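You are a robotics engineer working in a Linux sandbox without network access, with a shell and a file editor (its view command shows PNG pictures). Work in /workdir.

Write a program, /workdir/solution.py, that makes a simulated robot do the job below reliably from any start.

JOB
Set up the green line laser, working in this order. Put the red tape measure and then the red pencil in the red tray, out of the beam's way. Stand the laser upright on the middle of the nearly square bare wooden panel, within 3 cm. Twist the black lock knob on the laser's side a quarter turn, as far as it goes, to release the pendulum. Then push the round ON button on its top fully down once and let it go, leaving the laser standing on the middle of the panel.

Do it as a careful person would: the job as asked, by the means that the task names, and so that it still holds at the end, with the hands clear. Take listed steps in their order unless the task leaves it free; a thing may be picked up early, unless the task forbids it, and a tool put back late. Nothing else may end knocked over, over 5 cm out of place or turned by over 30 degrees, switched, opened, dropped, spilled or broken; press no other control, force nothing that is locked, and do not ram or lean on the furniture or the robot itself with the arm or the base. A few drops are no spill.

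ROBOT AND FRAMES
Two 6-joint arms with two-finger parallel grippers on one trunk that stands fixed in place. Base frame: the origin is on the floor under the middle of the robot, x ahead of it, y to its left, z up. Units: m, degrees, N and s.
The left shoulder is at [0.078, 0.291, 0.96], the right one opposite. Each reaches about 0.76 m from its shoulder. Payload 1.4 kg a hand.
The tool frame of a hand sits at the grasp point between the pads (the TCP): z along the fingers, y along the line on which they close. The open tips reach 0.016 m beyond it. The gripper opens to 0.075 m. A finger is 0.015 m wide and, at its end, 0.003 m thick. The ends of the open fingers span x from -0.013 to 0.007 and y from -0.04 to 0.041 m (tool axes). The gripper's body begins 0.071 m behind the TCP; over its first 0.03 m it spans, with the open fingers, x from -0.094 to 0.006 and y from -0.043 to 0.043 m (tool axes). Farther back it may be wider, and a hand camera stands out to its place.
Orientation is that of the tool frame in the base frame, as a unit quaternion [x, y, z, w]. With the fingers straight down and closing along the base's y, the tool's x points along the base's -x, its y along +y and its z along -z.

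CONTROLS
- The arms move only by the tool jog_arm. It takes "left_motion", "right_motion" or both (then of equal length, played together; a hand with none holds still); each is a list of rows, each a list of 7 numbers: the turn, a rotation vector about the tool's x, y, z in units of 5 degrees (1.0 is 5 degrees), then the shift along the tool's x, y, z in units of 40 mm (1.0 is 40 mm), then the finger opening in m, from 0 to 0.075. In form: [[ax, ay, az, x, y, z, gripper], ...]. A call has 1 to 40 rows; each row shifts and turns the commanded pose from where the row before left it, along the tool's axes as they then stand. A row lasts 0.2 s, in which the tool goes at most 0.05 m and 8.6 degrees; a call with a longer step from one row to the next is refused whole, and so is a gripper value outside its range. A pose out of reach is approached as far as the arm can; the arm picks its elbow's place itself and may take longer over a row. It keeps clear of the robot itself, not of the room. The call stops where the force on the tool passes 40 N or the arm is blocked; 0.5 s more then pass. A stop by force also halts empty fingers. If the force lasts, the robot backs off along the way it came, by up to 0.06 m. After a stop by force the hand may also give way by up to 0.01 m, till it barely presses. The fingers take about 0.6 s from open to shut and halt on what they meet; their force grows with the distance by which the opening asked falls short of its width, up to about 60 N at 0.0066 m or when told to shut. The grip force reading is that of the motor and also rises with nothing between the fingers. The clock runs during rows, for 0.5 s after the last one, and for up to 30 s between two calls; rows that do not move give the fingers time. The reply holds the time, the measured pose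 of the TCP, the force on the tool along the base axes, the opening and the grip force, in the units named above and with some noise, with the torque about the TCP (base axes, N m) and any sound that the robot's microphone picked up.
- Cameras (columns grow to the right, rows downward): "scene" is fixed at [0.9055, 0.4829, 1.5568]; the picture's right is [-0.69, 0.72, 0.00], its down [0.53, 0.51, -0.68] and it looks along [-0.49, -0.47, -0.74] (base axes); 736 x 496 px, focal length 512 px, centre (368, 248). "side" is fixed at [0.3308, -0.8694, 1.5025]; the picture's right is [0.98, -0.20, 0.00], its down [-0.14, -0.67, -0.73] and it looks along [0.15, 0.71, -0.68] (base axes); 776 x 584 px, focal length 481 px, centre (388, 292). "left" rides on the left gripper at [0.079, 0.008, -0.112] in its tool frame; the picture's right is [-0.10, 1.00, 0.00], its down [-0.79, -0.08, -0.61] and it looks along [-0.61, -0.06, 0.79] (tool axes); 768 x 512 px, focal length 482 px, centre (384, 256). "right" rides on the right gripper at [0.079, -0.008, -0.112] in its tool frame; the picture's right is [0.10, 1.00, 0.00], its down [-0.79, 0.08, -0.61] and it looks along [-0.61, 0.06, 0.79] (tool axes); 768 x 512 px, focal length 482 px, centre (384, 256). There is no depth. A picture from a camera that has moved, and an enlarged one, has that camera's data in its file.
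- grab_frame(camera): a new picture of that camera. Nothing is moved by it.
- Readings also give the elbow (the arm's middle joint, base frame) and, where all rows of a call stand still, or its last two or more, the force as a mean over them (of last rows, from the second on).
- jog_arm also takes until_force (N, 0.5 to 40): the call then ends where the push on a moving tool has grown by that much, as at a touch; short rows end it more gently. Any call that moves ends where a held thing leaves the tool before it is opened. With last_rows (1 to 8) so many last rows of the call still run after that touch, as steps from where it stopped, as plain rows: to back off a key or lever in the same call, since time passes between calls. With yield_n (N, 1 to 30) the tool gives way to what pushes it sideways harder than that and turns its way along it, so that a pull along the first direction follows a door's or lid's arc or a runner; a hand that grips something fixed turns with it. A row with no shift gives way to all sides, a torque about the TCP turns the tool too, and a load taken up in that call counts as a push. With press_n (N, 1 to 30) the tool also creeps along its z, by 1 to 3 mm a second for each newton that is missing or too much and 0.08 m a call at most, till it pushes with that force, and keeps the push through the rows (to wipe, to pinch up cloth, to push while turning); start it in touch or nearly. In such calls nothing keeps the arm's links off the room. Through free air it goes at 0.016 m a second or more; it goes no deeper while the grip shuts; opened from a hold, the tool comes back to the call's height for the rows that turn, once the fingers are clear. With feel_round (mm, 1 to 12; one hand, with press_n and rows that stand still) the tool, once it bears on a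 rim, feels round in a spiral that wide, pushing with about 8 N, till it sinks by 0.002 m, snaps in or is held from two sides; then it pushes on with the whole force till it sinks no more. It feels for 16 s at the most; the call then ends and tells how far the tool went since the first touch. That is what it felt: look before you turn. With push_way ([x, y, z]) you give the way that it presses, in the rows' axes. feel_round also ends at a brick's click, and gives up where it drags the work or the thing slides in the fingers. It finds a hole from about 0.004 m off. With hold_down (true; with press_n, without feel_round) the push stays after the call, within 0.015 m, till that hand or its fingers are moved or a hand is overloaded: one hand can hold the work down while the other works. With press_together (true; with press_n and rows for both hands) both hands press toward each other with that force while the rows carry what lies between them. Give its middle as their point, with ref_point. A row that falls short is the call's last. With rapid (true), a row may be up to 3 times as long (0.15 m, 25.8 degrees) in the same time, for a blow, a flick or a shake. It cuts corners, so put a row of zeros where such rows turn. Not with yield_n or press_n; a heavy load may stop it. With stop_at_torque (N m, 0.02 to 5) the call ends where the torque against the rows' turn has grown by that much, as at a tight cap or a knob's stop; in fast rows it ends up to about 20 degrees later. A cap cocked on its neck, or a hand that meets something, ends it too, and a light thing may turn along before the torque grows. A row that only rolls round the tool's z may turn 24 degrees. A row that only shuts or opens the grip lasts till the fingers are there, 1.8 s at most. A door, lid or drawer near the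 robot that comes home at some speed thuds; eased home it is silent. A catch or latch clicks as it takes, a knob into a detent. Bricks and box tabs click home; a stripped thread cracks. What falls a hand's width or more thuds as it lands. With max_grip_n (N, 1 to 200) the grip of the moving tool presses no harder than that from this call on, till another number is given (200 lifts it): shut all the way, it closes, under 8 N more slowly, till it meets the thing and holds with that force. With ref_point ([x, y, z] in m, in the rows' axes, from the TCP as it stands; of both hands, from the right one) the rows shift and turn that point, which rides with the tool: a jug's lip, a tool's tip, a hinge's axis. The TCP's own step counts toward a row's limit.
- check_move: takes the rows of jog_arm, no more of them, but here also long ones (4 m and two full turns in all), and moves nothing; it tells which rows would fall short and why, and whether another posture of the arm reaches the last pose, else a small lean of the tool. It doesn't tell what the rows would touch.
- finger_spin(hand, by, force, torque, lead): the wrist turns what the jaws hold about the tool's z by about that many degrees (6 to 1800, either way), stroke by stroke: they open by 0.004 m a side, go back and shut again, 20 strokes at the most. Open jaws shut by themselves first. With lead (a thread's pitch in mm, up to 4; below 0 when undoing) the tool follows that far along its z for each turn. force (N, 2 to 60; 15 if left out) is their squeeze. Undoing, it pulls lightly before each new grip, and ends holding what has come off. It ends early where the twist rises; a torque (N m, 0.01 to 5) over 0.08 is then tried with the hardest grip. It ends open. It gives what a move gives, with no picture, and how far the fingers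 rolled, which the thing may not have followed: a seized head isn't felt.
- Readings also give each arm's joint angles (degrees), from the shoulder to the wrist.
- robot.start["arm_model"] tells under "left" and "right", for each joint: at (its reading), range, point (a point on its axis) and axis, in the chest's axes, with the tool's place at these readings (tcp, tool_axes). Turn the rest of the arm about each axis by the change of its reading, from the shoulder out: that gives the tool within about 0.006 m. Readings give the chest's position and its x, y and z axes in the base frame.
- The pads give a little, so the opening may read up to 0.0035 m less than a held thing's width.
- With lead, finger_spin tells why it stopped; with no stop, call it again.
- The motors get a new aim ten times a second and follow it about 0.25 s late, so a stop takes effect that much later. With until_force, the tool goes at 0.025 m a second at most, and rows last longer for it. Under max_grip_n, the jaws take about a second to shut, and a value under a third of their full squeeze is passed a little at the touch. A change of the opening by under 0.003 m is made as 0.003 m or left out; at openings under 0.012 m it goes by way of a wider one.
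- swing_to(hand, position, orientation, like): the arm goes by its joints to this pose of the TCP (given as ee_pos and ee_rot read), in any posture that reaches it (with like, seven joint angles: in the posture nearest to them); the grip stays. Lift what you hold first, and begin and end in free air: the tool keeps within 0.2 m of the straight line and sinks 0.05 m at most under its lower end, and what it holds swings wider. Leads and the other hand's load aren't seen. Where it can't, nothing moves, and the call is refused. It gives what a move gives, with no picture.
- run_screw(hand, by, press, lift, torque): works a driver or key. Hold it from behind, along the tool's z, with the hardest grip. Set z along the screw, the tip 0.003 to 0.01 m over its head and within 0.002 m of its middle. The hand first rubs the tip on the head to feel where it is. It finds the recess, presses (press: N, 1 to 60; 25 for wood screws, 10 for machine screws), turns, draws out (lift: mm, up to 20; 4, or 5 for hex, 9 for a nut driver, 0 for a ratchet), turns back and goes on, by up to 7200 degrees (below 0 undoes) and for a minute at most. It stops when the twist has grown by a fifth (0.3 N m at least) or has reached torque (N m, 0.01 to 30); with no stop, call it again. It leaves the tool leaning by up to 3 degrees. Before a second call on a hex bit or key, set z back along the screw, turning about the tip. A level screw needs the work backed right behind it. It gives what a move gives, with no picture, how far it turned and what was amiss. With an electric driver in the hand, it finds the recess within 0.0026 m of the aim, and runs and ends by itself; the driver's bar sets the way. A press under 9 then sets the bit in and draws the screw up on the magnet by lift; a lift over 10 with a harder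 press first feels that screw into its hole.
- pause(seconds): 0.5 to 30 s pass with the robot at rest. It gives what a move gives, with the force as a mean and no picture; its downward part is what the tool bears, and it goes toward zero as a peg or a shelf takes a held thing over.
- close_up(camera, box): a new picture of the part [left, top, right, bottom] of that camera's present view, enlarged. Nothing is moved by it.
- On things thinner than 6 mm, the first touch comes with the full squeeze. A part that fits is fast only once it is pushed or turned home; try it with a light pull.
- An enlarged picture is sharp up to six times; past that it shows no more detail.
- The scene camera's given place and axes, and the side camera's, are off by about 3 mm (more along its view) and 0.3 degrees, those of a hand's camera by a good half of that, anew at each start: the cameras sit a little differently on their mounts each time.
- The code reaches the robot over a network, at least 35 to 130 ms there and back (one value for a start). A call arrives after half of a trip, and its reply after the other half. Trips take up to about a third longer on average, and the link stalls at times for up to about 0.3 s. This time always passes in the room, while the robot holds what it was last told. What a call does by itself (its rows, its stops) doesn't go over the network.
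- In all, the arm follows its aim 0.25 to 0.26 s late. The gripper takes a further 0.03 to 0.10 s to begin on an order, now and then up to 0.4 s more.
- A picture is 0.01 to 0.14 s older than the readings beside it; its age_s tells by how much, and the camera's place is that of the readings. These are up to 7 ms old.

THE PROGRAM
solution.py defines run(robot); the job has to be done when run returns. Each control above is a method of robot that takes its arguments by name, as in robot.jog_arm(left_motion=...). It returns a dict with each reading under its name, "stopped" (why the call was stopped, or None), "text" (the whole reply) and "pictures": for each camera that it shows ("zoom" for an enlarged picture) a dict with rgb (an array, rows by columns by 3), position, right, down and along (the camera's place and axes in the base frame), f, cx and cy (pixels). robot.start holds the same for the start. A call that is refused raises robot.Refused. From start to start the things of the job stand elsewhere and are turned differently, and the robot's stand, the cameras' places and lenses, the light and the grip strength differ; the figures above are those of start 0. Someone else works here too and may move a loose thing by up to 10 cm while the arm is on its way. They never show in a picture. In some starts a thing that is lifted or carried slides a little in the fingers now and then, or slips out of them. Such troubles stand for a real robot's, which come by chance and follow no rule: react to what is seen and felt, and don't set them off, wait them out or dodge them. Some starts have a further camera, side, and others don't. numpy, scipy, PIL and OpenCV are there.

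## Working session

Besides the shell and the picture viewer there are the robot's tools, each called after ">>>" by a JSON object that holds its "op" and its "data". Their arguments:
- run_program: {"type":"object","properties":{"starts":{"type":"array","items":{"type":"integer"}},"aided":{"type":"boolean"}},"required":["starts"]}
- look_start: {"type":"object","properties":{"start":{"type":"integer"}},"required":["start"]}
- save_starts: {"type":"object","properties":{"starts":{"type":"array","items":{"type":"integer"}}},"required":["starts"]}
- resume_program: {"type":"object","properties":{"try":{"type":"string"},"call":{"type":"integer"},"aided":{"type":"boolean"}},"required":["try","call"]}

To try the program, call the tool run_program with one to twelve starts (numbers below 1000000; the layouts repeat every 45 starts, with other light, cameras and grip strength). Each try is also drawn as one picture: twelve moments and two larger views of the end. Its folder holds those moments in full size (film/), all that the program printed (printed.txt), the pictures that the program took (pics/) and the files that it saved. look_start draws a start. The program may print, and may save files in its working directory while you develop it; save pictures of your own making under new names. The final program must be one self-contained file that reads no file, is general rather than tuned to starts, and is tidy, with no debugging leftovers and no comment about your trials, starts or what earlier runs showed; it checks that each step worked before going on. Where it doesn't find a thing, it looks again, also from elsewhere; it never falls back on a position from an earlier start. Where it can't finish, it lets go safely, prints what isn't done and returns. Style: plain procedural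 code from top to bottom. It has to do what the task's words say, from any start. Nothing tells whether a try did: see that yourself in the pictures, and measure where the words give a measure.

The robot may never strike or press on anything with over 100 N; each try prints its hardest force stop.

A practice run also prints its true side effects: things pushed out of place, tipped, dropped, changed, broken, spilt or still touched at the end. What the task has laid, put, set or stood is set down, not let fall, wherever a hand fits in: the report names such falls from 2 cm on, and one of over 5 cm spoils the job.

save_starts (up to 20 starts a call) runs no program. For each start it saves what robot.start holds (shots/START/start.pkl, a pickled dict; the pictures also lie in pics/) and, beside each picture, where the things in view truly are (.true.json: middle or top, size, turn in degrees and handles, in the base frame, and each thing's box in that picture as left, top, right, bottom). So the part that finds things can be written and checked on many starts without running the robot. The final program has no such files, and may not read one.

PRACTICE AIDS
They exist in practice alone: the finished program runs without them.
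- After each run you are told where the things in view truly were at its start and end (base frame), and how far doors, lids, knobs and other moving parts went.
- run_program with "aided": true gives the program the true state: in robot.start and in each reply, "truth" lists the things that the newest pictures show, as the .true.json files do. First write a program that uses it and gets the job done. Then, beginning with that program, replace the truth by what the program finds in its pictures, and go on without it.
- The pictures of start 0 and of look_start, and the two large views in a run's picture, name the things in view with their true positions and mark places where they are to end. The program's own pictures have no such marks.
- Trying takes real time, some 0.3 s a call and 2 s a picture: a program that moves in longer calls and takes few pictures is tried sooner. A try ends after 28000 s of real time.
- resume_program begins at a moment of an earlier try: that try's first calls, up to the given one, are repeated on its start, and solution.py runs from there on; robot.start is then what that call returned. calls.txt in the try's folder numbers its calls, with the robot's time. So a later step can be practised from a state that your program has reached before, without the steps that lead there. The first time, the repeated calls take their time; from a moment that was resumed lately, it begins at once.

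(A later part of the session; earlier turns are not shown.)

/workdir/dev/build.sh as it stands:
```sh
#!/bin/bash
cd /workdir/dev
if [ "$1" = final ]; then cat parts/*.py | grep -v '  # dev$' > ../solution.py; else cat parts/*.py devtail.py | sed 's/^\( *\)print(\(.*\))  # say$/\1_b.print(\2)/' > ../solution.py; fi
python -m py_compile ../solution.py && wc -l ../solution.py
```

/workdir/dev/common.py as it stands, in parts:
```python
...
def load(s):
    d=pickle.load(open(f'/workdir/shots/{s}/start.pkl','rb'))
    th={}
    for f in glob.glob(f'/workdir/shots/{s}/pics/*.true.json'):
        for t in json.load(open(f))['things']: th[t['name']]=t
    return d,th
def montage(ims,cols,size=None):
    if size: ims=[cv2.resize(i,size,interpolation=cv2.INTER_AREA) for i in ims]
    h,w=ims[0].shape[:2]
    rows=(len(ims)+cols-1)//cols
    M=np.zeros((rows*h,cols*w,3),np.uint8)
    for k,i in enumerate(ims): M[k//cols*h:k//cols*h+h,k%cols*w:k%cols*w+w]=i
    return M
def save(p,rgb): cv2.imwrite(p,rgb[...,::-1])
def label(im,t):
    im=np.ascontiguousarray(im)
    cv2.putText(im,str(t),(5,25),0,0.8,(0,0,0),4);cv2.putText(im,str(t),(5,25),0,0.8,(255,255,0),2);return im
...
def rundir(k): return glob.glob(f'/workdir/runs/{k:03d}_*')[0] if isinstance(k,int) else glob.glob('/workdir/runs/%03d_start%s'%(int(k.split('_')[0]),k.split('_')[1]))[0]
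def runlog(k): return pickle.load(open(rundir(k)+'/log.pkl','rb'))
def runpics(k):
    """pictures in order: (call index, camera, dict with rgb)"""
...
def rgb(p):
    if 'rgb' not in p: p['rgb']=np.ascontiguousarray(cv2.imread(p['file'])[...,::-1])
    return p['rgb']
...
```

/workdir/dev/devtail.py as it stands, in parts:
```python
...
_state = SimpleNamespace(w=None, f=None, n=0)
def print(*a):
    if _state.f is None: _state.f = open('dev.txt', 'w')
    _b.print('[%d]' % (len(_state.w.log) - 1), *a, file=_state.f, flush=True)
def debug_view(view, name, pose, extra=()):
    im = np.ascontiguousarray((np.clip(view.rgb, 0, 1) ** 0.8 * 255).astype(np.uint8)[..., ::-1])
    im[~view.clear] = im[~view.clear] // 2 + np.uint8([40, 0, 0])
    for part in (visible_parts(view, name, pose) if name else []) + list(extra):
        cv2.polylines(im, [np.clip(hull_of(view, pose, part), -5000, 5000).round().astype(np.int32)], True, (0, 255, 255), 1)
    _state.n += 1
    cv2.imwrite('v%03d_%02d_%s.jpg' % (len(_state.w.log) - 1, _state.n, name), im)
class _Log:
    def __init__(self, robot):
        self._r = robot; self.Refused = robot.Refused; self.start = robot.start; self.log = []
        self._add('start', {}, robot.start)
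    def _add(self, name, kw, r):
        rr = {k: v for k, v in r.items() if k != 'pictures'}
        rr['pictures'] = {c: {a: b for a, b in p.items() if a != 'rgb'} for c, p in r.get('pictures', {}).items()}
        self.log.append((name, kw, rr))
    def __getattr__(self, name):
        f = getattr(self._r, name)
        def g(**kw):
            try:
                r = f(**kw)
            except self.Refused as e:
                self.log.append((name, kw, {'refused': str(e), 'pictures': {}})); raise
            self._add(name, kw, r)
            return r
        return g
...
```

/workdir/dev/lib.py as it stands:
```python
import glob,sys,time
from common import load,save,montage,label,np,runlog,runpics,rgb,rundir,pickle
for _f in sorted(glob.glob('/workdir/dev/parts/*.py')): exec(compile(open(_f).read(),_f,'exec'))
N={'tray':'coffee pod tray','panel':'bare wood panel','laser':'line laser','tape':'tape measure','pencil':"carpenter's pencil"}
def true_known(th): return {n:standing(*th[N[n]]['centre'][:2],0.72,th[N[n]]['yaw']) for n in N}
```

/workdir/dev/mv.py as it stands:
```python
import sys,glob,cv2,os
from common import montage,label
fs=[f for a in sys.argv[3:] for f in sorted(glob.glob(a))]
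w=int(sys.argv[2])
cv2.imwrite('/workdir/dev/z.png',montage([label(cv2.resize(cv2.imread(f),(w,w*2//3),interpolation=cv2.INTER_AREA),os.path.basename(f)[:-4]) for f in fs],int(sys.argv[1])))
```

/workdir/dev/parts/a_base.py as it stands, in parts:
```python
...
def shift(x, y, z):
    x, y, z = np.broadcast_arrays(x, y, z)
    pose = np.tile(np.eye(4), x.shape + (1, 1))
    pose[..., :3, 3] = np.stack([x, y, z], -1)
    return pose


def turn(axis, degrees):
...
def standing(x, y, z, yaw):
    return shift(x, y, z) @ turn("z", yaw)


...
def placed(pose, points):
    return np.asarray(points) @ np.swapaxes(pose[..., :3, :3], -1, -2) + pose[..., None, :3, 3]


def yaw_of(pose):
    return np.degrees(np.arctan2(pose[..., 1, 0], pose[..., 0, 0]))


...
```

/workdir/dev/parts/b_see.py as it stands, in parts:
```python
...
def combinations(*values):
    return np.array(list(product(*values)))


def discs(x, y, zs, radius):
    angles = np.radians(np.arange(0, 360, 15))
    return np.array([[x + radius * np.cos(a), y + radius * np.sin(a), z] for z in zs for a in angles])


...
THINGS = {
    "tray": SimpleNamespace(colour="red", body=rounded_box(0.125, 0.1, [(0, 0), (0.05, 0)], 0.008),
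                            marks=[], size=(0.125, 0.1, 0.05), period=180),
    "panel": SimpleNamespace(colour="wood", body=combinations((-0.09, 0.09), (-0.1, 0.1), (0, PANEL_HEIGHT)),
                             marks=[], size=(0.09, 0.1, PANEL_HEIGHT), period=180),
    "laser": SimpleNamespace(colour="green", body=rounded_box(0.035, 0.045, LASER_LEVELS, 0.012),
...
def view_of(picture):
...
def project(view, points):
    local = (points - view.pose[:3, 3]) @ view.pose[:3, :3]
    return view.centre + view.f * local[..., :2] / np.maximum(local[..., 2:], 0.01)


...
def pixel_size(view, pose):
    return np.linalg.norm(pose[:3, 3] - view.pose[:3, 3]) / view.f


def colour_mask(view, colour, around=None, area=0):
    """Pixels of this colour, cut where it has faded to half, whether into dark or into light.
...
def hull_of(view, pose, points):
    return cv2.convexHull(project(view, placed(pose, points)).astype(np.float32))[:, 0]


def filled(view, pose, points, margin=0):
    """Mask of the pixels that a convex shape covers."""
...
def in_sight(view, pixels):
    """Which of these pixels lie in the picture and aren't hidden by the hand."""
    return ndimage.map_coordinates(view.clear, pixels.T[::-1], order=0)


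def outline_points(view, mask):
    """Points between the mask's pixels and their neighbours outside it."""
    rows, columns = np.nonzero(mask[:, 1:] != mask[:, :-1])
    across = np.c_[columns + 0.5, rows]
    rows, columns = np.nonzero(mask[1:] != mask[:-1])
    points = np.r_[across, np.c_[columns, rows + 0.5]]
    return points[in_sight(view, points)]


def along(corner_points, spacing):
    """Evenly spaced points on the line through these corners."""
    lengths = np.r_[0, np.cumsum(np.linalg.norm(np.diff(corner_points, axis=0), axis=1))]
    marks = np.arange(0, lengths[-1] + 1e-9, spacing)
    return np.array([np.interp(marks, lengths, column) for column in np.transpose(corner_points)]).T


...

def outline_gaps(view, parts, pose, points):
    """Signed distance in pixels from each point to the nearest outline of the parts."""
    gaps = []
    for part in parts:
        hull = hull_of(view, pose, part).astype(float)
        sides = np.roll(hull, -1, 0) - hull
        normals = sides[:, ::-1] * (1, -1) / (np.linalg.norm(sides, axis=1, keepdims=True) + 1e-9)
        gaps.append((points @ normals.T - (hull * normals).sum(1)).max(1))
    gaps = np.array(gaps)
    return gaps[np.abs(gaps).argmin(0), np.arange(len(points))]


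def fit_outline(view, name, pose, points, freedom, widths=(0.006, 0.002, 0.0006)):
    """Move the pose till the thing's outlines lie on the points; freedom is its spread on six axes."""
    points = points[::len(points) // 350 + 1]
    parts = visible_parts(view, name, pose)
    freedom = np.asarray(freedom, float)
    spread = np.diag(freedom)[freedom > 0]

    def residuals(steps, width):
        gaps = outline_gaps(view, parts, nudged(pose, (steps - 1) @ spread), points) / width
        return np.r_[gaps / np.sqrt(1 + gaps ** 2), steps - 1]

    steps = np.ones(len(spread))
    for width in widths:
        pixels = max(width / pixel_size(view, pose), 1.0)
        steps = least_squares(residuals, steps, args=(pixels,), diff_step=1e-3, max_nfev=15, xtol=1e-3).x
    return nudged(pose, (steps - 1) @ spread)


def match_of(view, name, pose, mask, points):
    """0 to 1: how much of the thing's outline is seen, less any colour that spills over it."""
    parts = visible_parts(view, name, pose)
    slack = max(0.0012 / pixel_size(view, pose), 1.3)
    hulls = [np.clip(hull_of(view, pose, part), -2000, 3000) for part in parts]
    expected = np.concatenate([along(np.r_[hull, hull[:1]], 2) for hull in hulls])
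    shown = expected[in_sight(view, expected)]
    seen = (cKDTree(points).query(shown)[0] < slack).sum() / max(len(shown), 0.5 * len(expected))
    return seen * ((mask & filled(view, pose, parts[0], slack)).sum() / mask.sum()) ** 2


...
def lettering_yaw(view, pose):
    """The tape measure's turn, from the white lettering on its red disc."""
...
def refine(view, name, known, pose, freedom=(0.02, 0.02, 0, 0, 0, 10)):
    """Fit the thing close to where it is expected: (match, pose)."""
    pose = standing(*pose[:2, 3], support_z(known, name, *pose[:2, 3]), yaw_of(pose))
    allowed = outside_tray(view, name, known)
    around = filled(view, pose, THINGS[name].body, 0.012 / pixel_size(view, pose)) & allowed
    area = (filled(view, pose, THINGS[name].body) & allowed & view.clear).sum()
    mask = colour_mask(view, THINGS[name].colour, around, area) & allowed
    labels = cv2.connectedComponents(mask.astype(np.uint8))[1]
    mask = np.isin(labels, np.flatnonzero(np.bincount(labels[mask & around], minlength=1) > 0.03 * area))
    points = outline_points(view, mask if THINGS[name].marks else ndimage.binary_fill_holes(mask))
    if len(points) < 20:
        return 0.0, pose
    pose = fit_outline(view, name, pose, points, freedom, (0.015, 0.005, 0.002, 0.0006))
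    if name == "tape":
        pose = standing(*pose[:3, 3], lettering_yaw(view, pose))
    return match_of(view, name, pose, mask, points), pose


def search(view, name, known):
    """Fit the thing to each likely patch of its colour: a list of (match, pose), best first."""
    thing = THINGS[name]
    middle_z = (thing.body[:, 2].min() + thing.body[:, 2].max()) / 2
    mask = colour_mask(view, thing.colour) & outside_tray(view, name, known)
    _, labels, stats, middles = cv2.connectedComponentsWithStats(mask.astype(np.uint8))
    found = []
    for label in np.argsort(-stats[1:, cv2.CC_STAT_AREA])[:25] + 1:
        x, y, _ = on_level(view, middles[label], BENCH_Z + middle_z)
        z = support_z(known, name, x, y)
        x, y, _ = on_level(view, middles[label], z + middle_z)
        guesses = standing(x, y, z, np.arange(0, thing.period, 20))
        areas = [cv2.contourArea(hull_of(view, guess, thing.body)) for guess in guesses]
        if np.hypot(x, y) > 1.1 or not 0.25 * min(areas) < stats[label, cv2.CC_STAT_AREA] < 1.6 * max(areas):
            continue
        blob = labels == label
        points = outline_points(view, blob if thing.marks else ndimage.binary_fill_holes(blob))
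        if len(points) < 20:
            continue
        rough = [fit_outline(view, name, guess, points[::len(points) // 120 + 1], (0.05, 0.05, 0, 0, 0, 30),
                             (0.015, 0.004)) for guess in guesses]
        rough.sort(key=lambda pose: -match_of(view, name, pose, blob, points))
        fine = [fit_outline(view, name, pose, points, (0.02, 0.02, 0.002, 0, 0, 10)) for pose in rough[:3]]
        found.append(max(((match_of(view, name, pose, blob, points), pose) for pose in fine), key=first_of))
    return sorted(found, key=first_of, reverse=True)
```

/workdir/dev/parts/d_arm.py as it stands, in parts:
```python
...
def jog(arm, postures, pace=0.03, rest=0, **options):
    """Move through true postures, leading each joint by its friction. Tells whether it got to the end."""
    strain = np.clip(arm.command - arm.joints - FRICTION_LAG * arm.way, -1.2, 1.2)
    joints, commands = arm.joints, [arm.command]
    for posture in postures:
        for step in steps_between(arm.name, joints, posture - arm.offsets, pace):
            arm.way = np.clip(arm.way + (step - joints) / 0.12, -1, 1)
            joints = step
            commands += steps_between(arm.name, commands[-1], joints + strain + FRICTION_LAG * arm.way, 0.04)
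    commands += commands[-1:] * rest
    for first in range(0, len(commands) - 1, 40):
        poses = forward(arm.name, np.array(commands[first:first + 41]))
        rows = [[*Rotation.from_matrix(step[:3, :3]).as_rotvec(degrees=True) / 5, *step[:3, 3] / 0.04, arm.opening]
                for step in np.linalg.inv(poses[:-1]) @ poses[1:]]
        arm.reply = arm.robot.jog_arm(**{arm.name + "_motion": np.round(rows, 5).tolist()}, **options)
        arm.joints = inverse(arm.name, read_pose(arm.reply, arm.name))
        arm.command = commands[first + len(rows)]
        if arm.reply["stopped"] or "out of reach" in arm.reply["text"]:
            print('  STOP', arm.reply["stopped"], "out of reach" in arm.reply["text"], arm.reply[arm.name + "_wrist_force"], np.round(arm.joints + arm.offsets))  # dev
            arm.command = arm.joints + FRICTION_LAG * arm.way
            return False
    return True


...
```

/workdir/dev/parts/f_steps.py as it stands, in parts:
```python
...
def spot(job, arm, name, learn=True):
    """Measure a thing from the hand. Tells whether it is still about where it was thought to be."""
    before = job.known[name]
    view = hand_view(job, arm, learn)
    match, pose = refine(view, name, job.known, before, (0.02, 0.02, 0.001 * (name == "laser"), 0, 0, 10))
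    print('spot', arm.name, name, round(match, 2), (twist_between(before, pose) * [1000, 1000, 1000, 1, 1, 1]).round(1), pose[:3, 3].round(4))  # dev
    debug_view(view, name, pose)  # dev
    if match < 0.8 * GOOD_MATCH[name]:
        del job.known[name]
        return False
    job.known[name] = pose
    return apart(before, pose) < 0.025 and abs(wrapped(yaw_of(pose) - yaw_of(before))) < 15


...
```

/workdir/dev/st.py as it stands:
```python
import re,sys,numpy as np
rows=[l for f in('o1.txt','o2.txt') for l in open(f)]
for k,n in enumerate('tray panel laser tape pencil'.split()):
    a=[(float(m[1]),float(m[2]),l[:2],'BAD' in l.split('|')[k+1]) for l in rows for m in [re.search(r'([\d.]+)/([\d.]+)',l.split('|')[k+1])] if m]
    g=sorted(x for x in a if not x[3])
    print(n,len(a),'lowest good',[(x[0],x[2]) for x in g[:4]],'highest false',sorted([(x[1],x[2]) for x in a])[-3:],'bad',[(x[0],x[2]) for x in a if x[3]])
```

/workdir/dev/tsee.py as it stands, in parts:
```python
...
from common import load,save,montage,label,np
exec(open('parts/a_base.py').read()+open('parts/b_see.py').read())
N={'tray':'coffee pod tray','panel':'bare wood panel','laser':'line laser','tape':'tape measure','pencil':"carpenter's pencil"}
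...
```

```bash
cd /workdir/runs/009_start45; grep -v "mount\|located" dev.txt | tail -n +12 | cut -c1-170
```

```text
[40] plan tape right 0.2 -5 [ 0.516 -0.496  0.724]
[43]   miss [0.2 1.9 0.1 0.1 0.1 0.6]
[43] spot right tape 1.0 [-0.7 -1.2  0.   0.   0.  -0.5] [ 0.5339 -0.2205  0.72  ]
[46]   miss [ 0.2  0.8  0.8 -0.1 -0.   0.2]
[46] spot right tape 0.18 [ 31.8   9.5   0.    0.    0.  -72.2] [ 0.5656 -0.211   0.72  ]
[49] confirm scene tape 1.0 [ 0.5937 -0.1888  0.72  ] 1.6
[49] plan tape right 1.9 -92 [ 0.58  -0.479  0.724]
[52]   miss [-2.8  2.7 -1.8  0.1 -0.2  0. ]
[52] spot right tape 1.0 [-0.5 -1.   0.   0.   0.   0.1] [ 0.5932 -0.1897  0.72  ]
[55]   miss [ 0.6 -2.2  1.4 -0.2  0.1 -0.2]
[55] spot right tape 1.0 [-0.1  0.8  0.   0.   0.  -0. ] [ 0.593 -0.189  0.72 ]
[56]    settle [-0.3 -0.6  0.1] [-0.   -0.57  1.16 -0.82  0.03  0.13]
[57] in [ 1.4  1.4 -0.1] [-6.5, -1.0, 1.8]
[57]    settle [ 1.4  1.4 -0.1] [ 0.14  0.37 -0.86  0.37 -0.2  -0.06]
[58] width 0.0693 [ 1.1  0.5 -0.3]
[60] carried 0.0693 [2.2 2.4 0.5]
[60]    settle [2.2 2.4 0.5] [-0.15 -0.09  0.   -0.54 -0.04  0.18]
[61]   STOP stopped in row 1 (right hand): the force on the tool changed by as much as was asked; the commanded pose now lies on the row's line, as far along as the tool 
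[62] down [ 1.2 -0.3 -0.1] [5.1, -2.0, -1.2]
[64] plan pencil right 0.6 -75 [ 0.506 -0.457  0.724]
[67]   miss [ 0.9 -2.3  0.  -0.1 -0.  -0.1]
[67] spot right pencil 1.0 [-0.2  0.4  0.   0.   0.  -0. ] [ 0.5364 -0.1373  0.72  ]
[70]   miss [ 0.   0.4  0.5 -0.2  0.1  0. ]
[70] spot right pencil 0.95 [ 6.3 -0.5  0.   0.   0.  -0.1] [ 0.5427 -0.1378  0.72  ]
[71]    settle [ 1.3 -0.4  0.2] [ 0.02 -0.07 -0.02 -0.18 -0.05 -0.01]
[72] in [ 0.2  0.1 -1.3] [-5.1, -2.1, 2.3]
[72]    settle [ 0.2  0.1 -1.3] [-0.01  0.12  0.23 -0.74 -0.03  0.29]
[73] width 0.0106 [-2.3  1.1 -0.8]
[75] carried 0.0106 [ 1.2  3.  -2.4]
[75]    settle [ 1.2  3.  -2.3] [-0.29 -0.13  0.68 -0.7  -0.29  0.71]
[77] down [ 1.6 -1.3 -0.4] [-3.4, 1.4, 4.2]
[79] plan laser left 3.2 -58 [0.542 0.067 0.738]
[83]   miss [ 0.1  0.9  0.6 -0.2  0.4  0.3]
[83] spot left laser 0.66 [ 0.9 -1.  -1.6  0.   0.  -0.9] [0.5717 0.3081 0.7184]
[86]   miss [ 0.3  0.3 -0.1 -0.2  0.2  0.1]
[86] spot left laser 0.67 [-0.1  0.2  0.2  0.   0.  -0. ] [0.5715 0.3083 0.7186]
[87]    settle [ 1.3 -0.2  0.6] [-0.02 -0.13 -0.01 -0.09 -0.06  0.01]
[88] in [-1.2  0.4 -0.7] [-4.5, 0.0, 1.0]
[88]    settle [-1.2  0.4 -0.7] [-0.04 -0.01  0.34 -0.38  0.19  0.23]
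[89] width 0.0698 [-2.8  0.4 -0.4]
[91] carried 0.0698 [ 7.3 -0.5  4. ]
[91]    settle [ 7.3 -0.5  4. ] [-0.13 -1.7   1.88 -1.86 -0.6   1.07]
[92]    settle [ 9.9 -3.6  9.2] [ 0.01 -1.4  -0.04 -0.22 -0.46 -0.01]
[93]    settle [ 9.3 -3.6  9.1] [ 0.03 -1.26 -0.23 -0.03 -0.43 -0.09]
[94]    settle [ 8.  -2.3  8.1] [ 0.02 -1.5   0.57 -0.48 -0.38 -0.12]
[95]    settle [10.1 -5.4  9.2] [ 0.07 -1.03 -0.73 -0.13 -0.5   0.42]
[98]   STOP stopped in row 1 (left hand): the force on the tool changed by as much as was asked; the commanded pose now lies on the row's line, as far along as the tool g
[98] down [-0.9  2.5  1.8] [-4.1, 0.0, -1.1]
[102]   miss [-2.8 -2.1 -3.   0.2 -0.1  0.1]
[102] spot left laser 0.6 [-1.  12.2 -0.3  0.   0.  -0.5] [0.5412 0.0791 0.7377]
[102] plan laser right 1.0 -59 [0.542 0.067 0.738]
[106]   miss [-1.3 -0.7 -2.9 -0.5 -0.1 -0.2]
[106] spot right laser 0.71 [-1.9 -7.7  0.4  0.   0.  -0.1] [0.5393 0.0714 0.7381]
[109]   miss [-1.8  2.2 -1.6 -0.2  0.   0.2]
[109] spot right laser 0.72 [ 1.  -1.7  0.2  0.   0.  -0.3] [0.5403 0.0696 0.7383]
[110]    settle [ 0.6  0.5 -1.7] [ 0.12  0.52 -0.78  0.41  0.14  0.34]
[111]   STOP stopped in row 18 (right hand): the force on the tool changed by as much as was asked; the commanded pose now lies on the row's line, as far along as the too
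[111] in [-0.7 -1.3 -3.1] [2.2, 0.9, 0.7]
[111]    settle [-0.7 -1.3 -3.1] [ 0.31  0.05  0.47 -0.66 -0.36 -0.02]
[112]    settle [9.2 3.3 2.3] [ 0.25 -0.25 -1.12  0.14 -0.22 -0.22]
[113]    settle [-3.5 -1.1 -4.1] [ 0.01  0.56  0.21 -0.59  0.42  0.05]
[114]    settle [-5.1 -1.1 -1.2] [-0.05  0.27  0.16  0.29 -0.43 -0.21]
[115]    settle [ 0.   0.5 -0.8] [-0.06  0.21 -0.12 -0.31  0.28 -0.42]
[116] width 0.0698 [ 0.1  1.  -1. ]
[118] carried 0.0698 [16.3  4.6  3.8]
[118]    settle [16.3  4.7  3.8] [-0.14 -0.83 -0.89 -0.21 -1.39  0.81]
[119]    settle [15.8 -1.3  2.8] [ 0.07 -0.67 -0.73 -0.9  -0.38 -0.19]
[120]    settle [17.1 -2.6  0.2] [ 0.06 -0.3  -0.83 -1.84  0.    0.06]
[121]    settle [15.7 -2.5 -1. ] [-0.02 -0.11 -0.79 -2.    0.28  0.24]
[122]    settle [15.5 -1.3 -1.3] [-0.09 -0.03 -0.88 -1.9   0.04 -0.14]
[125] down [-2.2 -0.4  3.5] [-3.1, -3.8, 1.4]
[129]   miss [ 0.9 -2.8 -3.  -0.4  0.1  0.2]
[129] spot right laser 0.65 [ 8.   3.3 -2.1  0.   0.   2.2] [0.5502 0.0701 0.7359]
[129] twist right 10 0.19456001333888778
[132]   miss [ 3.2 -1.6 -0.9 -0.2 -0.1  0.4]
[132] spot right laser 0.11 [-28.3 -26.6   0.9   0.    0.    3.4] [0.5219 0.0435 0.7368]
[132] Traceback (most recent call last):
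  File "solution.py", line 1099, in run
    _run(w)
    ~~~~^^^
  File "solution.py", line 1060, in run
    twist(job)
    ~~~~~^^^^^
  File "solution.py", line 1025, in twist
    glide(arm, job.known["laser"] @ backed(start, 0.025))
               ~~~~~~~~~^^^^^^^^^
KeyError: 'laser'
```

```bash
cd /workdir/dev; python mv.py 3 500 "../runs/009_start45/v*laser.jpg" "../runs/009_start45/v*pencil.jpg"; python - <<'E'
from common import *
L=runlog(9); print(L[98][2]['text']); print(L[98][1])
E
```

```text
time_s: 154.3
left_ee_pos: [0.5321, 0.0733, 0.8136]
left_ee_rot: [0.667, 0.681, -0.23, 0.198]
left_wrist_force: [-4.1, 0.0, -1.1]
left_moment: [-0.07, -0.06, 0.1]
left_grip_width: 0.0698
left_gripper_force: 59.7
left_joint angles: [19.1, 59.0, 0.0, 55.8, 54.4, 56.2, -66.4]
left_elbow: [0.2931, 0.2189, 1.0959]
right_ee_pos: [0.2654, -0.4007, 1.032]
right_ee_rot: [0.174, 0.972, -0.046, 0.153]
right_wrist_force: [0.6, -1.5, -0.4]
right_moment: [0.0, 0.0, -0.01]
right_grip_width: 0.0256
right_gripper_force: 0.0
right_joint angles: [-24.8, -15.6, 0.0, 105.7, 71.4, 90.7, -4.6]
right_elbow: [0.014, -0.279, 1.2141]
left joints allow a turn about the tool's z of: [50.0, -190.0]
chest position: [-0.0001, 0.0001, 0.9601]
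chest axes: [[1.0, 0.0, 0.0], [0.0, 1.0, 0.0], [0.0, 0.0, 1.0]]
stopped in row 1 (left hand): the force on the tool changed by as much as was asked; the commanded pose now lies on the row's line, as far along as the tool got
{'left_motion': [[0.19015, 0.14125, -0.1962, 0.29321, -0.06867, 0.31041, 0.0], [0.01007, -0.02529, -0.02944, 0.04844, -0.00305, 0.0844, 0.0], [0.00518, -0.0275, -0.02551, 0.04368, -0.00197, 0.07849, 0.0]], 'until_force': 12}
```

View /workdir/dev/z.png

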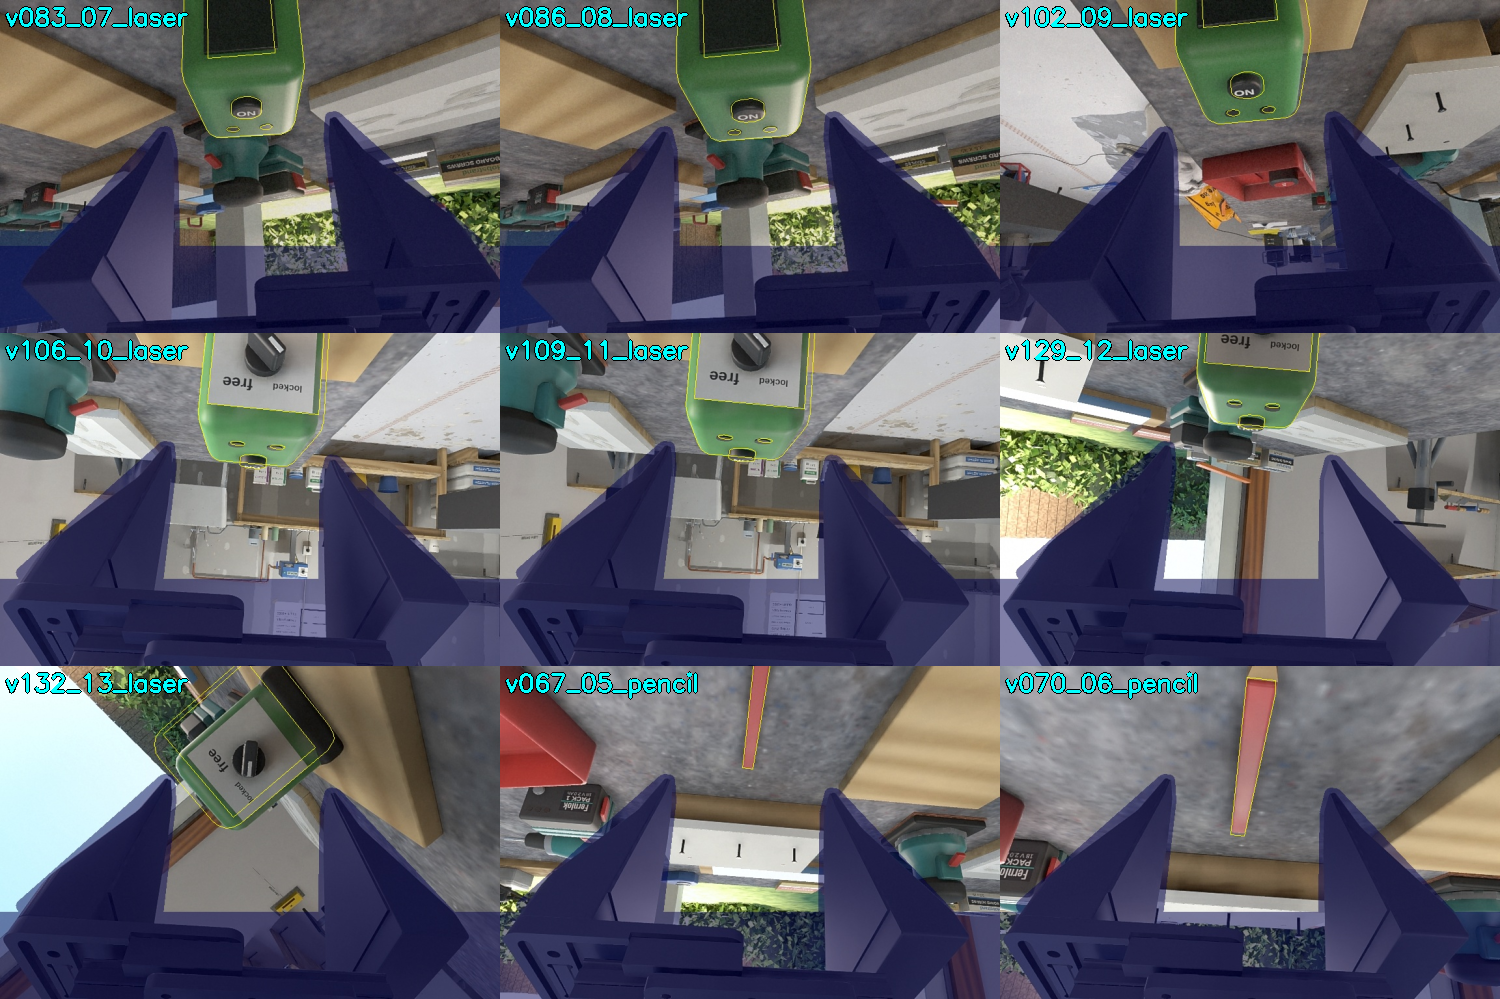

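```bash
cd /workdir/dev; df -h /workdir | tail -1; du -sh ../runs/009_start45; python - <<'E'
from lib import *
L,P=runpics(9)
for i,c,p in P:
    if i in (83,106,129,132):
        rgb(p); v=view_of(p); m=colour_mask(v,'green'); h=v.hsv[...,0][m]
        print(i,np.histogram(h,np.arange(80,156,5))[0])
        if i==132: save('z.png',np.hstack([p['rgb'],np.dstack([m*255]*3).astype(np.uint8)]))
E
```

```text
/dev/vda        252G  2.1G   80G   3% /
30M	../runs/009_start45
83 [  797  1036  1198   999  1098  2308 11526  4190  1548   536   353   158   109    44    27]
106 [  37   54   55   90  272 1098 1309 5605 6499  450   54   44   38    9    5]
129 [1886 2653 1874 1130  831 1026 2106 3124 5364 4106 1325  948  763  337  238]
132 [ 745 1327 1493 1602 2583 2409 1412 1207 2904 1747 1054  602  345  211  155]
```

View /workdir/dev/z.png

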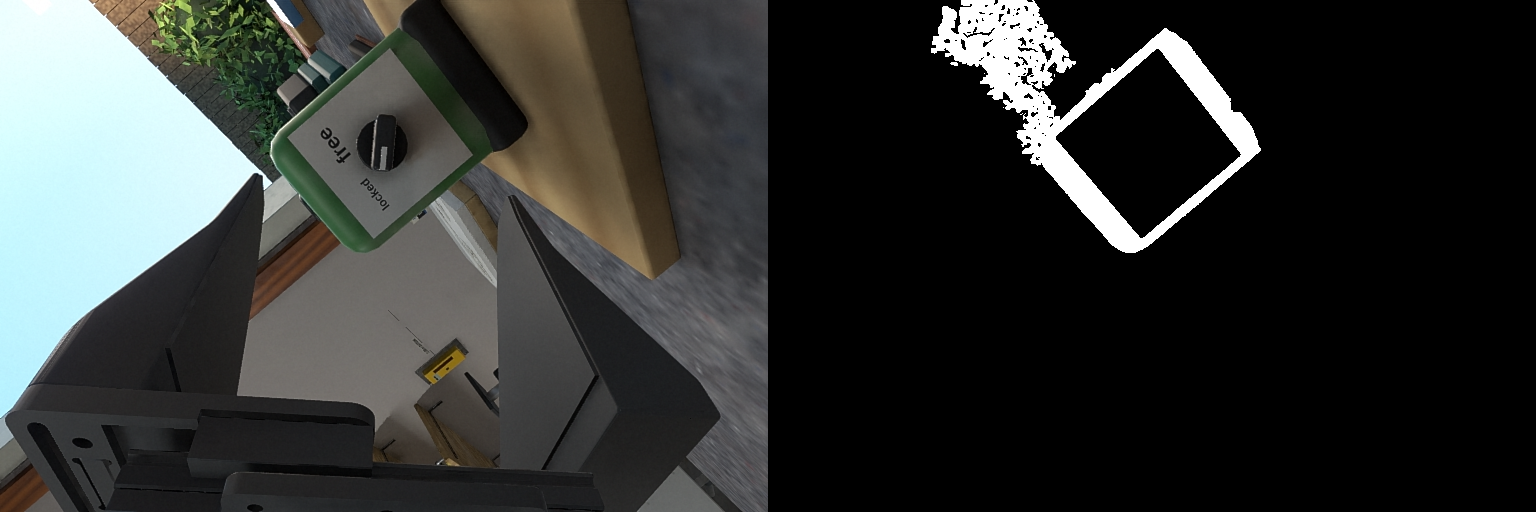

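```bash
cd /workdir/dev; python - <<'E'
s=open('parts/b_see.py').read()
a=s.index('def outline_points'); b=s.index('def along')
s=s[:a]+'''def outline_points(view, mask, pose):
    """Points on the mask's outline, where it runs smoothly, each with its outward normal."""
    rows, columns = np.nonzero(mask[:, 1:] != mask[:, :-1])
    across = np.c_[columns + 0.5, rows]
    rows, columns = np.nonzero(mask[1:] != mask[:-1])
    points = np.r_[across, np.c_[columns, rows + 0.5]]
    down, right = np.gradient(cv2.GaussianBlur(np.float32(~mask), (0, 0), 0.7))
    blur = max(0.0012 / pixel_size(view, pose), 0.7)
    right, down, size = (ndimage.map_coordinates(cv2.GaussianBlur(layer, (0, 0), blur), points.T[::-1], order=1)
                         for layer in (right, down, np.hypot(right, down)))
    length = np.hypot(right, down) + 1e-9
    return np.c_[points, right / length, down / length][in_sight(view, points) & (length > 0.85 * size)]


'''+s[b:]
a=s.index('def outline_gaps'); b=s.index('def fit_outline')
s=s[:a]+'''def outline_gaps(view, parts, pose, points):
    """Signed distance in pixels from each point to the nearest outline that faces its way."""
    gaps = []
    for part in parts:
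        hull = hull_of(view, pose, part).astype(float)
        sides = np.roll(hull, -1, 0) - hull
        normals = sides[:, ::-1] * (1, -1) / (np.linalg.norm(sides, axis=1, keepdims=True) + 1e-9)
        beyond = points[:, :2] @ normals.T - (hull * normals).sum(1)
        facing = (points[:, 2:] * normals[beyond.argmax(1)]).sum(1) * (1 if part is parts[0] else -1)
        gaps.append(np.where(facing > 0, beyond.max(1), 1000))
    gaps = np.array(gaps)
    return gaps[np.abs(gaps).argmin(0), np.arange(len(points))]


'''+s[b:]
s=s.replace("cKDTree(points)","cKDTree(points[:, :2])")
s=s.replace("outline_points(view, blob if thing.marks else ndimage.binary_fill_holes(blob))","outline_points(view, blob if thing.marks else ndimage.binary_fill_holes(blob), guesses[0])")
a=s.index('    points = outline_points(view, mask if'); b=s.index('def search')
s=s[:a]+'''    points = outline_points(view, mask if THINGS[name].marks else ndimage.binary_fill_holes(mask), pose)
    if len(points) < 20:
        return 0.0, pose
    fits = [fit_outline(view, name, pose, points, freedom, widths + (0.002, 0.0006)) for widths in ((), (0.015, 0.005))]
    match, pose = max(((match_of(view, name, fit, mask, points), fit) for fit in fits), key=first_of)
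    return match, standing(*pose[:3, 3], lettering_yaw(view, pose) if name == "tape" else yaw_of(pose))


'''+s[b:]
s=s.replace('''    return seen * ((mask & filled(view, pose, parts[0], slack)).sum() / mask.sum()) ** 2''','''    inside, around = ((mask & filled(view, pose, parts[0], margin)).sum() for margin in (slack, 9 * slack))
    return seen * (inside / max(around, 1)) ** 2''')
open('parts/b_see.py','w').write(s)
s=open('devtail.py').read()
s=s.replace("class _Log:",'''_refine = refine
def refine(view, name, known, pose, *a):
    m, p = _refine(view, name, known, pose, *a)
    debug_view(view, name, p)
    _pickle.dump(dict(png=cv2.imencode('.png', (view.rgb * 255).round().astype(np.uint8))[1], clear=np.packbits(view.clear), pose=view.pose, f=view.f,
                      centre=view.centre, name=name, known=dict(known), prior=pose, args=a, out=(m, p)), open('r%03d_%02d.pkl' % (len(_state.w.log) - 1, _state.n), 'wb'))
    return m, p
class _Log:''')
open('devtail.py','w').write(s)
s=open('parts/f_steps.py').read()
s=s.replace("    debug_view(view, name, pose)  # dev\n","")
open('parts/f_steps.py','w').write(s)
s=open('parts/d_arm.py').read()
s=s.replace("-1.2, 1.2)","-4, 4)")
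open('parts/d_arm.py','w').write(s)
E
export OMP_NUM_THREADS=1; sed -i 's/^exec(.*/from lib import */' tsee.py; (python tsee.py 0 23 scene > o1.txt &  python tsee.py 23 45 scene > o2.txt; wait); python st.py; ./build.sh
```

```text
tray 45 lowest good [(0.54, '27'), (0.59, ' 9'), (0.65, '30'), (0.69, '33')] highest false [(0.0, '42'), (0.0, '43'), (0.0, '44')] bad []
panel 45 lowest good [(0.5, ' 1'), (0.5, ' 9'), (0.62, ' 5'), (0.72, ' 8')] highest false [(0.33, '17'), (0.42, '19'), (0.57, '23')] bad []
laser 45 lowest good [(0.61, ' 8'), (0.67, ' 1'), (0.72, '31'), (0.73, '18')] highest false [(0.0, '42'), (0.0, '43'), (0.0, '44')] bad []
tape 45 lowest good [(0.77, '15'), (1.0, '37'), (1.0, ' 1'), (1.0, '17')] highest false [(0.67, '11'), (0.69, '36'), (0.76, ' 4')] bad []
pencil 45 lowest good [(0.75, '43'), (0.92, ' 7'), (0.93, ' 1'), (0.94, '39')] highest false [(0.88, '23'), (0.9, '14'), (0.94, '22')] bad []
1116 ../solution.py
```

>>> {"op": "run_program", "data": {"starts": [45]}}

```text
start 45: the program ran to its end; ended at 229 s after 150 calls; force stops 0; side effects: none; picture: runs/010_start45/film.png
truly, at the start (base frame, m): tape measure middle [0.527, -0.222, 0.737], turned 4.0 degrees; coffee pod tray middle [0.531, -0.45, 0.745], turned 104.0 degrees; carpenter's pencil middle [0.518, -0.14, 0.724], turned 180.0 degrees; line laser middle [0.559, 0.309, 0.77], turned 58.0 degrees; bare wood panel middle [0.533, 0.065, 0.729], turned -90.0 degrees; laser pendulum lock middle [0.605, 0.28, 0.778], turned to 0.0 degrees (shut 0.0, open 90.0); line laser power button middle [0.546, 0.317, 0.822], slid to -0.0 (shut 0.0, open 0.004); cordless orbital sander switch middle [0.69, 0.16, 0.786], turned to -0.0 degrees (shut 0.0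, open 50.0)
truly, at the end (base frame, m): tape measure middle [0.513, -0.498, 0.741], turned 0.0 degrees; coffee pod tray middle [0.531, -0.45, 0.745], turned 104.0 degrees; carpenter's pencil middle [0.513, -0.423, 0.728], turned 150.0 degrees; line laser middle [0.543, 0.066, 0.788], turned -63.0 degrees; bare wood panel middle [0.536, 0.068, 0.729], turned -90.0 degrees; laser pendulum lock middle [0.494, 0.041, 0.796], turned to 90.0 degrees (shut 0.0, open 90.0); line laser power button middle [0.556, 0.073, 0.84], slid to -0.0 (shut 0.0, open 0.004); drywall screw middle [0.725, -0.06, 0.78], slid to 0.0 (shut 0.0, open 0.021); cordless orbital sander switch middle [0.69, 0.16, 0.786], turned to -0.0 degrees (shut 0.0, open 50.0); drywall screw middle [0.725, -0.14, 0.78], slid to 0.0 (shut 0.0, open 0.021); cordless orbital sander dust fan middle [0.74, 0.16, 0.742], turned to 0.0 degrees (shut 0.0, open 360.0); drywall screw middle [0.725, -0.22, 0.78], slid to 0.0 (shut 0.0, open 0.021); plasterboard screw sample middle [0.77, -0.14, 0.748], turned -90.0 degrees; cordless orbital sander middle [0.771, 0.16, 0.779], turned -90.0 degrees; battery pack test button middle [0.814, 0.13, 0.816], slid to -0.0 (shut 0.0, open 0.004); battery pack release latch middle [0.702, -0.329, 0.75], turned to -0.0 degrees (shut 0.0, open 14.0)
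truly, parts that move: laser pendulum lock turns from 0 (shut) to 90 (open) degrees: 0 at the start, 0 to 90 on the way, 90 at the end; line laser power button slides from 0 (shut) to 4 (open) mm: -0 at the start, -0 to -0 on the way, -0 at the end; cordless orbital sander switch turns from 0 (shut) to 50 (open) degrees: -0 at the start, -0 to -0 on the way, -0 at the end; cordless orbital sander dust fan turns from 0 (shut) to 360 (open) degrees: 0 at the start, 0 to 0 on the way, 0 at the end; drywall screw slides from 0 (shut) to 21 (open) mm: 0 at the start, 0 to 21 on the way, 0 at the end; battery pack test button slides from 0 (shut) to 4 (open) mm: -0 at the start, -0 to -0 on the way, -0 at the end; battery pack release latch turns from 0 (shut) to 14 (open) degrees: -0 at the start, -0 to -0 on the way, -0 at the end; cordless drill driver trigger slides from 0 (shut) to 8 (open) mm: -0 at the start, -0 to -0 on the way, -0 at the end
```

```bash
cd /workdir/runs/010_start45; grep -v "mount\|located" dev.txt | sed -n '/plan laser/,$p' | cut -c1-170
```

```text
[79] plan laser left 3.2 -58 [0.542 0.067 0.738]
[83]   miss [ 0.2  0.8  0.5 -0.3  0.4  0.4]
[83] spot left laser 0.59 [ 1.1 -1.2 -1.7  0.   0.  -0.4] [0.5718 0.308  0.7183]
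[86]   miss [ 0.   0.5  0.4 -0.   0.2 -0.1]
[86] spot left laser 0.61 [-0.3  0.3  0.1  0.   0.   0.1] [0.5715 0.3083 0.7184]
[87]    settle [-1.   0.4  0.4] [ 0.   -0.08  0.12  0.13  0.16  0.14]
[88] in [ 3.1 -0.1  0.3] [-7.4, 0.2, 2.1]
[88]    settle [ 3.1 -0.1  0.3] [-0.04 -0.01 -0.32 -0.04 -0.28  0.34]
[89] width 0.0698 [ 2.4 -0.1  0.7]
[91] carried 0.0698 [ 0.2  4.5 -2.7]
[91]    settle [ 0.1  4.5 -2.6] [-0.03 -0.32  1.22 -0.37 -1.01  0.08]
[92]    settle [-0.3  1.1 -0.2] [ 0.03  0.14 -0.21  0.42 -0.19  0.06]
[93]   STOP stopped in row 1 (left hand): the force on the tool changed by as much as was asked; the commanded pose now lies on the row's line, as far along as the tool g
[94]   STOP stopped in row 6 (left hand): the force on the tool changed by as much as was asked; the commanded pose now lies on the row's line, as far along as the tool g
[94] down [-2.4  3.9 -1.7] [-0.1, -0.1, -0.8]
[98]   miss [-1.7 -1.6 -1.3  0.4 -0.1 -0.1]
[98] spot left laser 0.61 [-1.9 11.1  0.2  0.   0.  -1.1] [0.5403 0.078  0.7382]
[98] plan laser right 1.0 -59 [0.542 0.067 0.738]
[102]   miss [-1.5 -0.3 -3.4 -0.5 -0.1 -0.3]
[102] spot right laser 0.74 [-1.7  0.4 -1.4  0.   0.   1.6] [0.5386 0.0783 0.7368]
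[105]   miss [-1.6  2.  -0.5 -0.1 -0.1  0.2]
[105] spot right laser 0.74 [ 0.8 -0.8 -0.7  0.   0.  -0.3] [0.5394 0.0775 0.736 ]
[106]    settle [ 1.2 -1.2 -1.5] [ 0.21  0.07 -0.06  0.02  0.13  0.04]
[107]    settle [1.6 0.8 1.5] [-0.03 -0.36  0.29 -0.35  0.01  0.14]
[108]    settle [ 1.6 -0.1  1.4] [ 0.01  0.08 -0.72  0.9   0.01  0.18]
[109] in [-2.9  1.3 -2.5] [-6.9, -5.0, 1.0]
[109]    settle [-2.9  1.3 -2.5] [ 0.01  0.6  -0.36 -0.25 -0.34 -0.31]
[110]    settle [-1.6 -0.6 -0.4] [ 0.05 -0.62  1.57 -1.27 -0.3  -0.03]
[111] width 0.0698 [-2.6  0.7  0.2]
[113] carried 0.0698 [21.9  0.5 -1.2]
[113]    settle [21.9  0.2 -1.2] [ 0.25 -0.08 -1.4  -2.2  -1.9  -0.05]
[114]    settle [ 9.2 -3.2 -0.3] [ 0.17  0.01 -0.73 -0.81  0.04 -0.17]
[115]    settle [-3.7  0.1 -0.9] [-0.1   0.04  0.63 -0.47  0.45  0.02]
[117] down [1.3 0.1 2.6] [-0.9, -0.9, 0.0]
[121]   miss [ 1.2 -2.1 -3.  -0.6  0.1  0. ]
[121] spot right laser 0.34 [ 2.8  1.  -1.1  0.   0.   0. ] [0.545  0.0679 0.7369]
[123] confirm scene laser 0.79 [0.5432 0.065  0.738 ] -60.1
[123] twist right 10 0.18342045931181405
[126]   miss [ 3.  -0.7 -1.8 -0.1 -0.2  0.2]
[126] spot right laser 0.58 [ 2.8  3.  -2.3  0.   0.   1.3] [0.546  0.068  0.7357]
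[129] spot right laser 0.66 [-0.1 -3.1  1.   0.   0.  -0.4] [0.5458 0.0649 0.7367]
[129]    settle [-1.3  3.4 -6.1] [-0.83  0.64 -0.67 -0.58  0.21  0.49]
[130]    settle [0.2 1.9 0.1] [-0.16 -0.38  0.01  0.58  0.06 -0.23]
[131]    settle [1.3 0.8 1. ] [ 0.12 -0.15  0.23 -0.53 -0.15  0.33]
[132]    settle [ 0.3 -0.3 -0.2] [ 0.06  0.15 -0.25  0.13 -0.29 -0.23]
[133]    settle [-2.  -1.7 -0.1] [-0.02  0.18  0.12  0.09  0.37  0.4 ]
[134]    settle [-0.4 -0.5 -0. ] [-0.06 -0.04  0.11  0.02  0.27 -0.22]
[135] fin 0.0206 [0.1, 1.3, 1.1] [-0.05, 0.05, -0.06]
[136] -30 [ 0.   0.6  0.5  0.3 -0.4  0.1] 0.0206 [0.9, 1.7, -3.9] [-0.03, -0.08, 0.02] 
[137] -15 [-0.4  0.9  0.7  0.4  0.2 -0.2] 0.0206 [1.0, 2.0, -4.7] [-0.01, -0.17, -0.05] 
[138] 0 [-0.6  0.9  0.6 -0.2 -0.   0. ] 0.0206 [0.9, 1.9, -2.3] [-0.03, -0.05, 0.0] 
[140] 15 [-1.1  0.4 -0.4  0.1  0.3  0.5] 0.0206 [-0.6, 1.2, 2.6] [-0.08, -0.04, 0.03] 
[141] 30 [-1.6  0.1  0.2  0.1 -0.1  0.5] 0.0208 [-1.4, 0.6, 3.8] [-0.07, 0.05, 0.04] 
[142] 45 [ 0.6 -0.6  2.7  0.3  0.  -0.1] 0.0077 [-4.6, -2.1, 4.8] [-0.05, 0.03, 0.15] 
[144] 60 [ 9.1 -5.6  8.4  0.2 -1.5 -1.5] 0.0077 [-4.8, -4.9, 7.4] [-0.46, 0.17, -0.03] 
[150] spot right laser 0.63 [11.7  6.6 -0.4  0.   0.  -2.5] [0.5575 0.0715 0.7364]
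```

```bash
cd /workdir/dev; ls ../runs/010_start45/pics | tail -8; python - <<'E'
from lib import *
import glob
L,P=runpics(10)
ims=[cv2.resize(rgb(p),(500,376),interpolation=cv2.INTER_AREA) for i,c,p in P if i in(139,143,145)]
ims+=[cv2.resize(cv2.imread(f)[...,::-1],(500,376),interpolation=cv2.INTER_AREA) for k in (121,129,150) for f in glob.glob(rundir(10)+'/v%03d*'%k)]
save('z.png',montage(ims,3))
E
```

```text
166_zoom.json
166_zoom.png
171_zoom.json
171_zoom.png
173_zoom.json
173_zoom.png
179_right.json
179_right.png
```

View /workdir/dev/z.png

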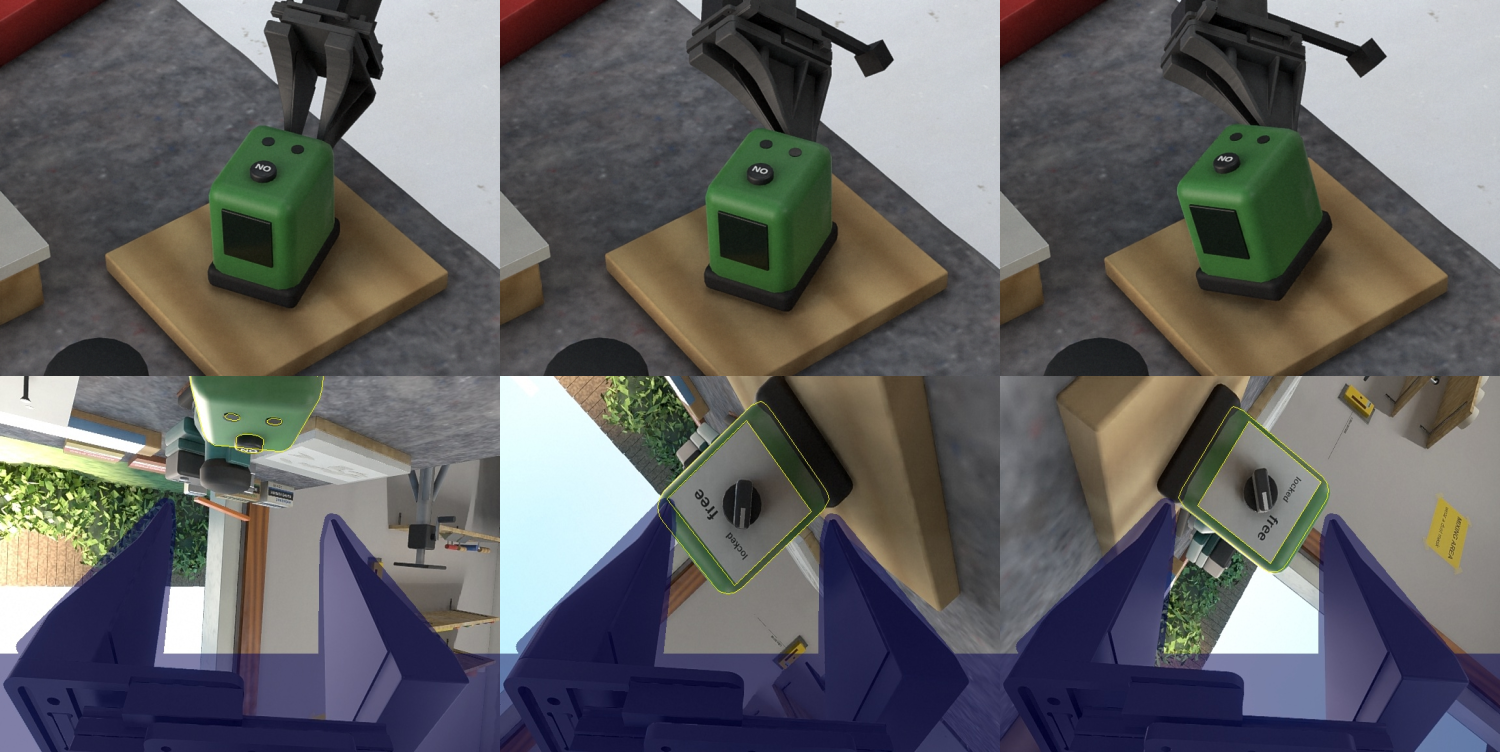

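```bash
cd /workdir/dev; cat >> lib.py <<'E'
def replay(f):
    d=pickle.load(open(f,'rb')); im=cv2.imdecode(d['png'],1)
    v=view_of(dict(rgb=im,position=d['pose'][:3,3],right=d['pose'][:3,0],down=d['pose'][:3,1],along=d['pose'][:3,2],f=d['f'],cx=d['centre'][0]+.5,cy=d['centre'][1]+.5))
    v.clear=np.unpackbits(d['clear'])[:im.shape[0]*im.shape[1]].reshape(im.shape[:2])>0
    return v,d
def crop(v,pt,r,n=400,draw=()):
    c=project(v,np.asarray(pt)); r=r*v.f/np.linalg.norm(pt-v.pose[:3,3]); k=2*r/n
    im=cv2.warpAffine((v.rgb**0.6*255).astype(np.uint8),np.array([[k,0,c[0]-r],[0,k,c[1]-r]]),(n,n),flags=cv2.INTER_CUBIC|cv2.WARP_INVERSE_MAP)
    for P,pts,col in draw: cv2.polylines(im,[((hull_of(v,P,pts)-(c-r))/k).round().astype(np.int32)],True,col,1)
    return im
E
python - <<'E'
from lib import *
A=[]
for s in range(45):
    d,th=load(s); P=true_known(th)['laser']
    if 'laser pendulum lock' in th and 'line laser power button' in th:
        k=th['laser pendulum lock'];b=th['line laser power button']; A.append(placed(np.linalg.inv(P),[k['centre'],k['handles'][0],k['pivot'],b['centre'],b['handles'][0]]))
print(np.mean(A,0)*1000)
ims=[]
for k,ang in ((6,-45),(102,-45),(105,-45),(123,-45),(126,-45),(129,-45),(150,45),(98,-45)):
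    v,d=replay(glob.glob(rundir(10)+'/r%03d*'%k)[0]); P=d['out'][1]@shift(0,0,0.058)@turn('y',ang)
    disc=lambda y:placed(turn('x',90),discs(0,0,(y,),0.011))
    ims.append(label(crop(v,placed(P,[[0,-0.055,0]])[0],0.022,370,[(P,disc(0.0455),(255,255,0)),(P,disc(0.051),(0,255,255)),(P,combinations((-0.004,0.004),(-0.067,),(-0.012,0.012)),(255,0,255))]),k))
save('z.png',montage(ims,4))
E
```

```text
[[  0.0568 -54.2185  58.    ]
 [  0.0104 -58.9816  58.    ]
 [  0.0475 -44.9638  58.    ]
 [  0.0692  15.0216 102.    ]
 [  0.0692  15.0216 106.    ]]
```

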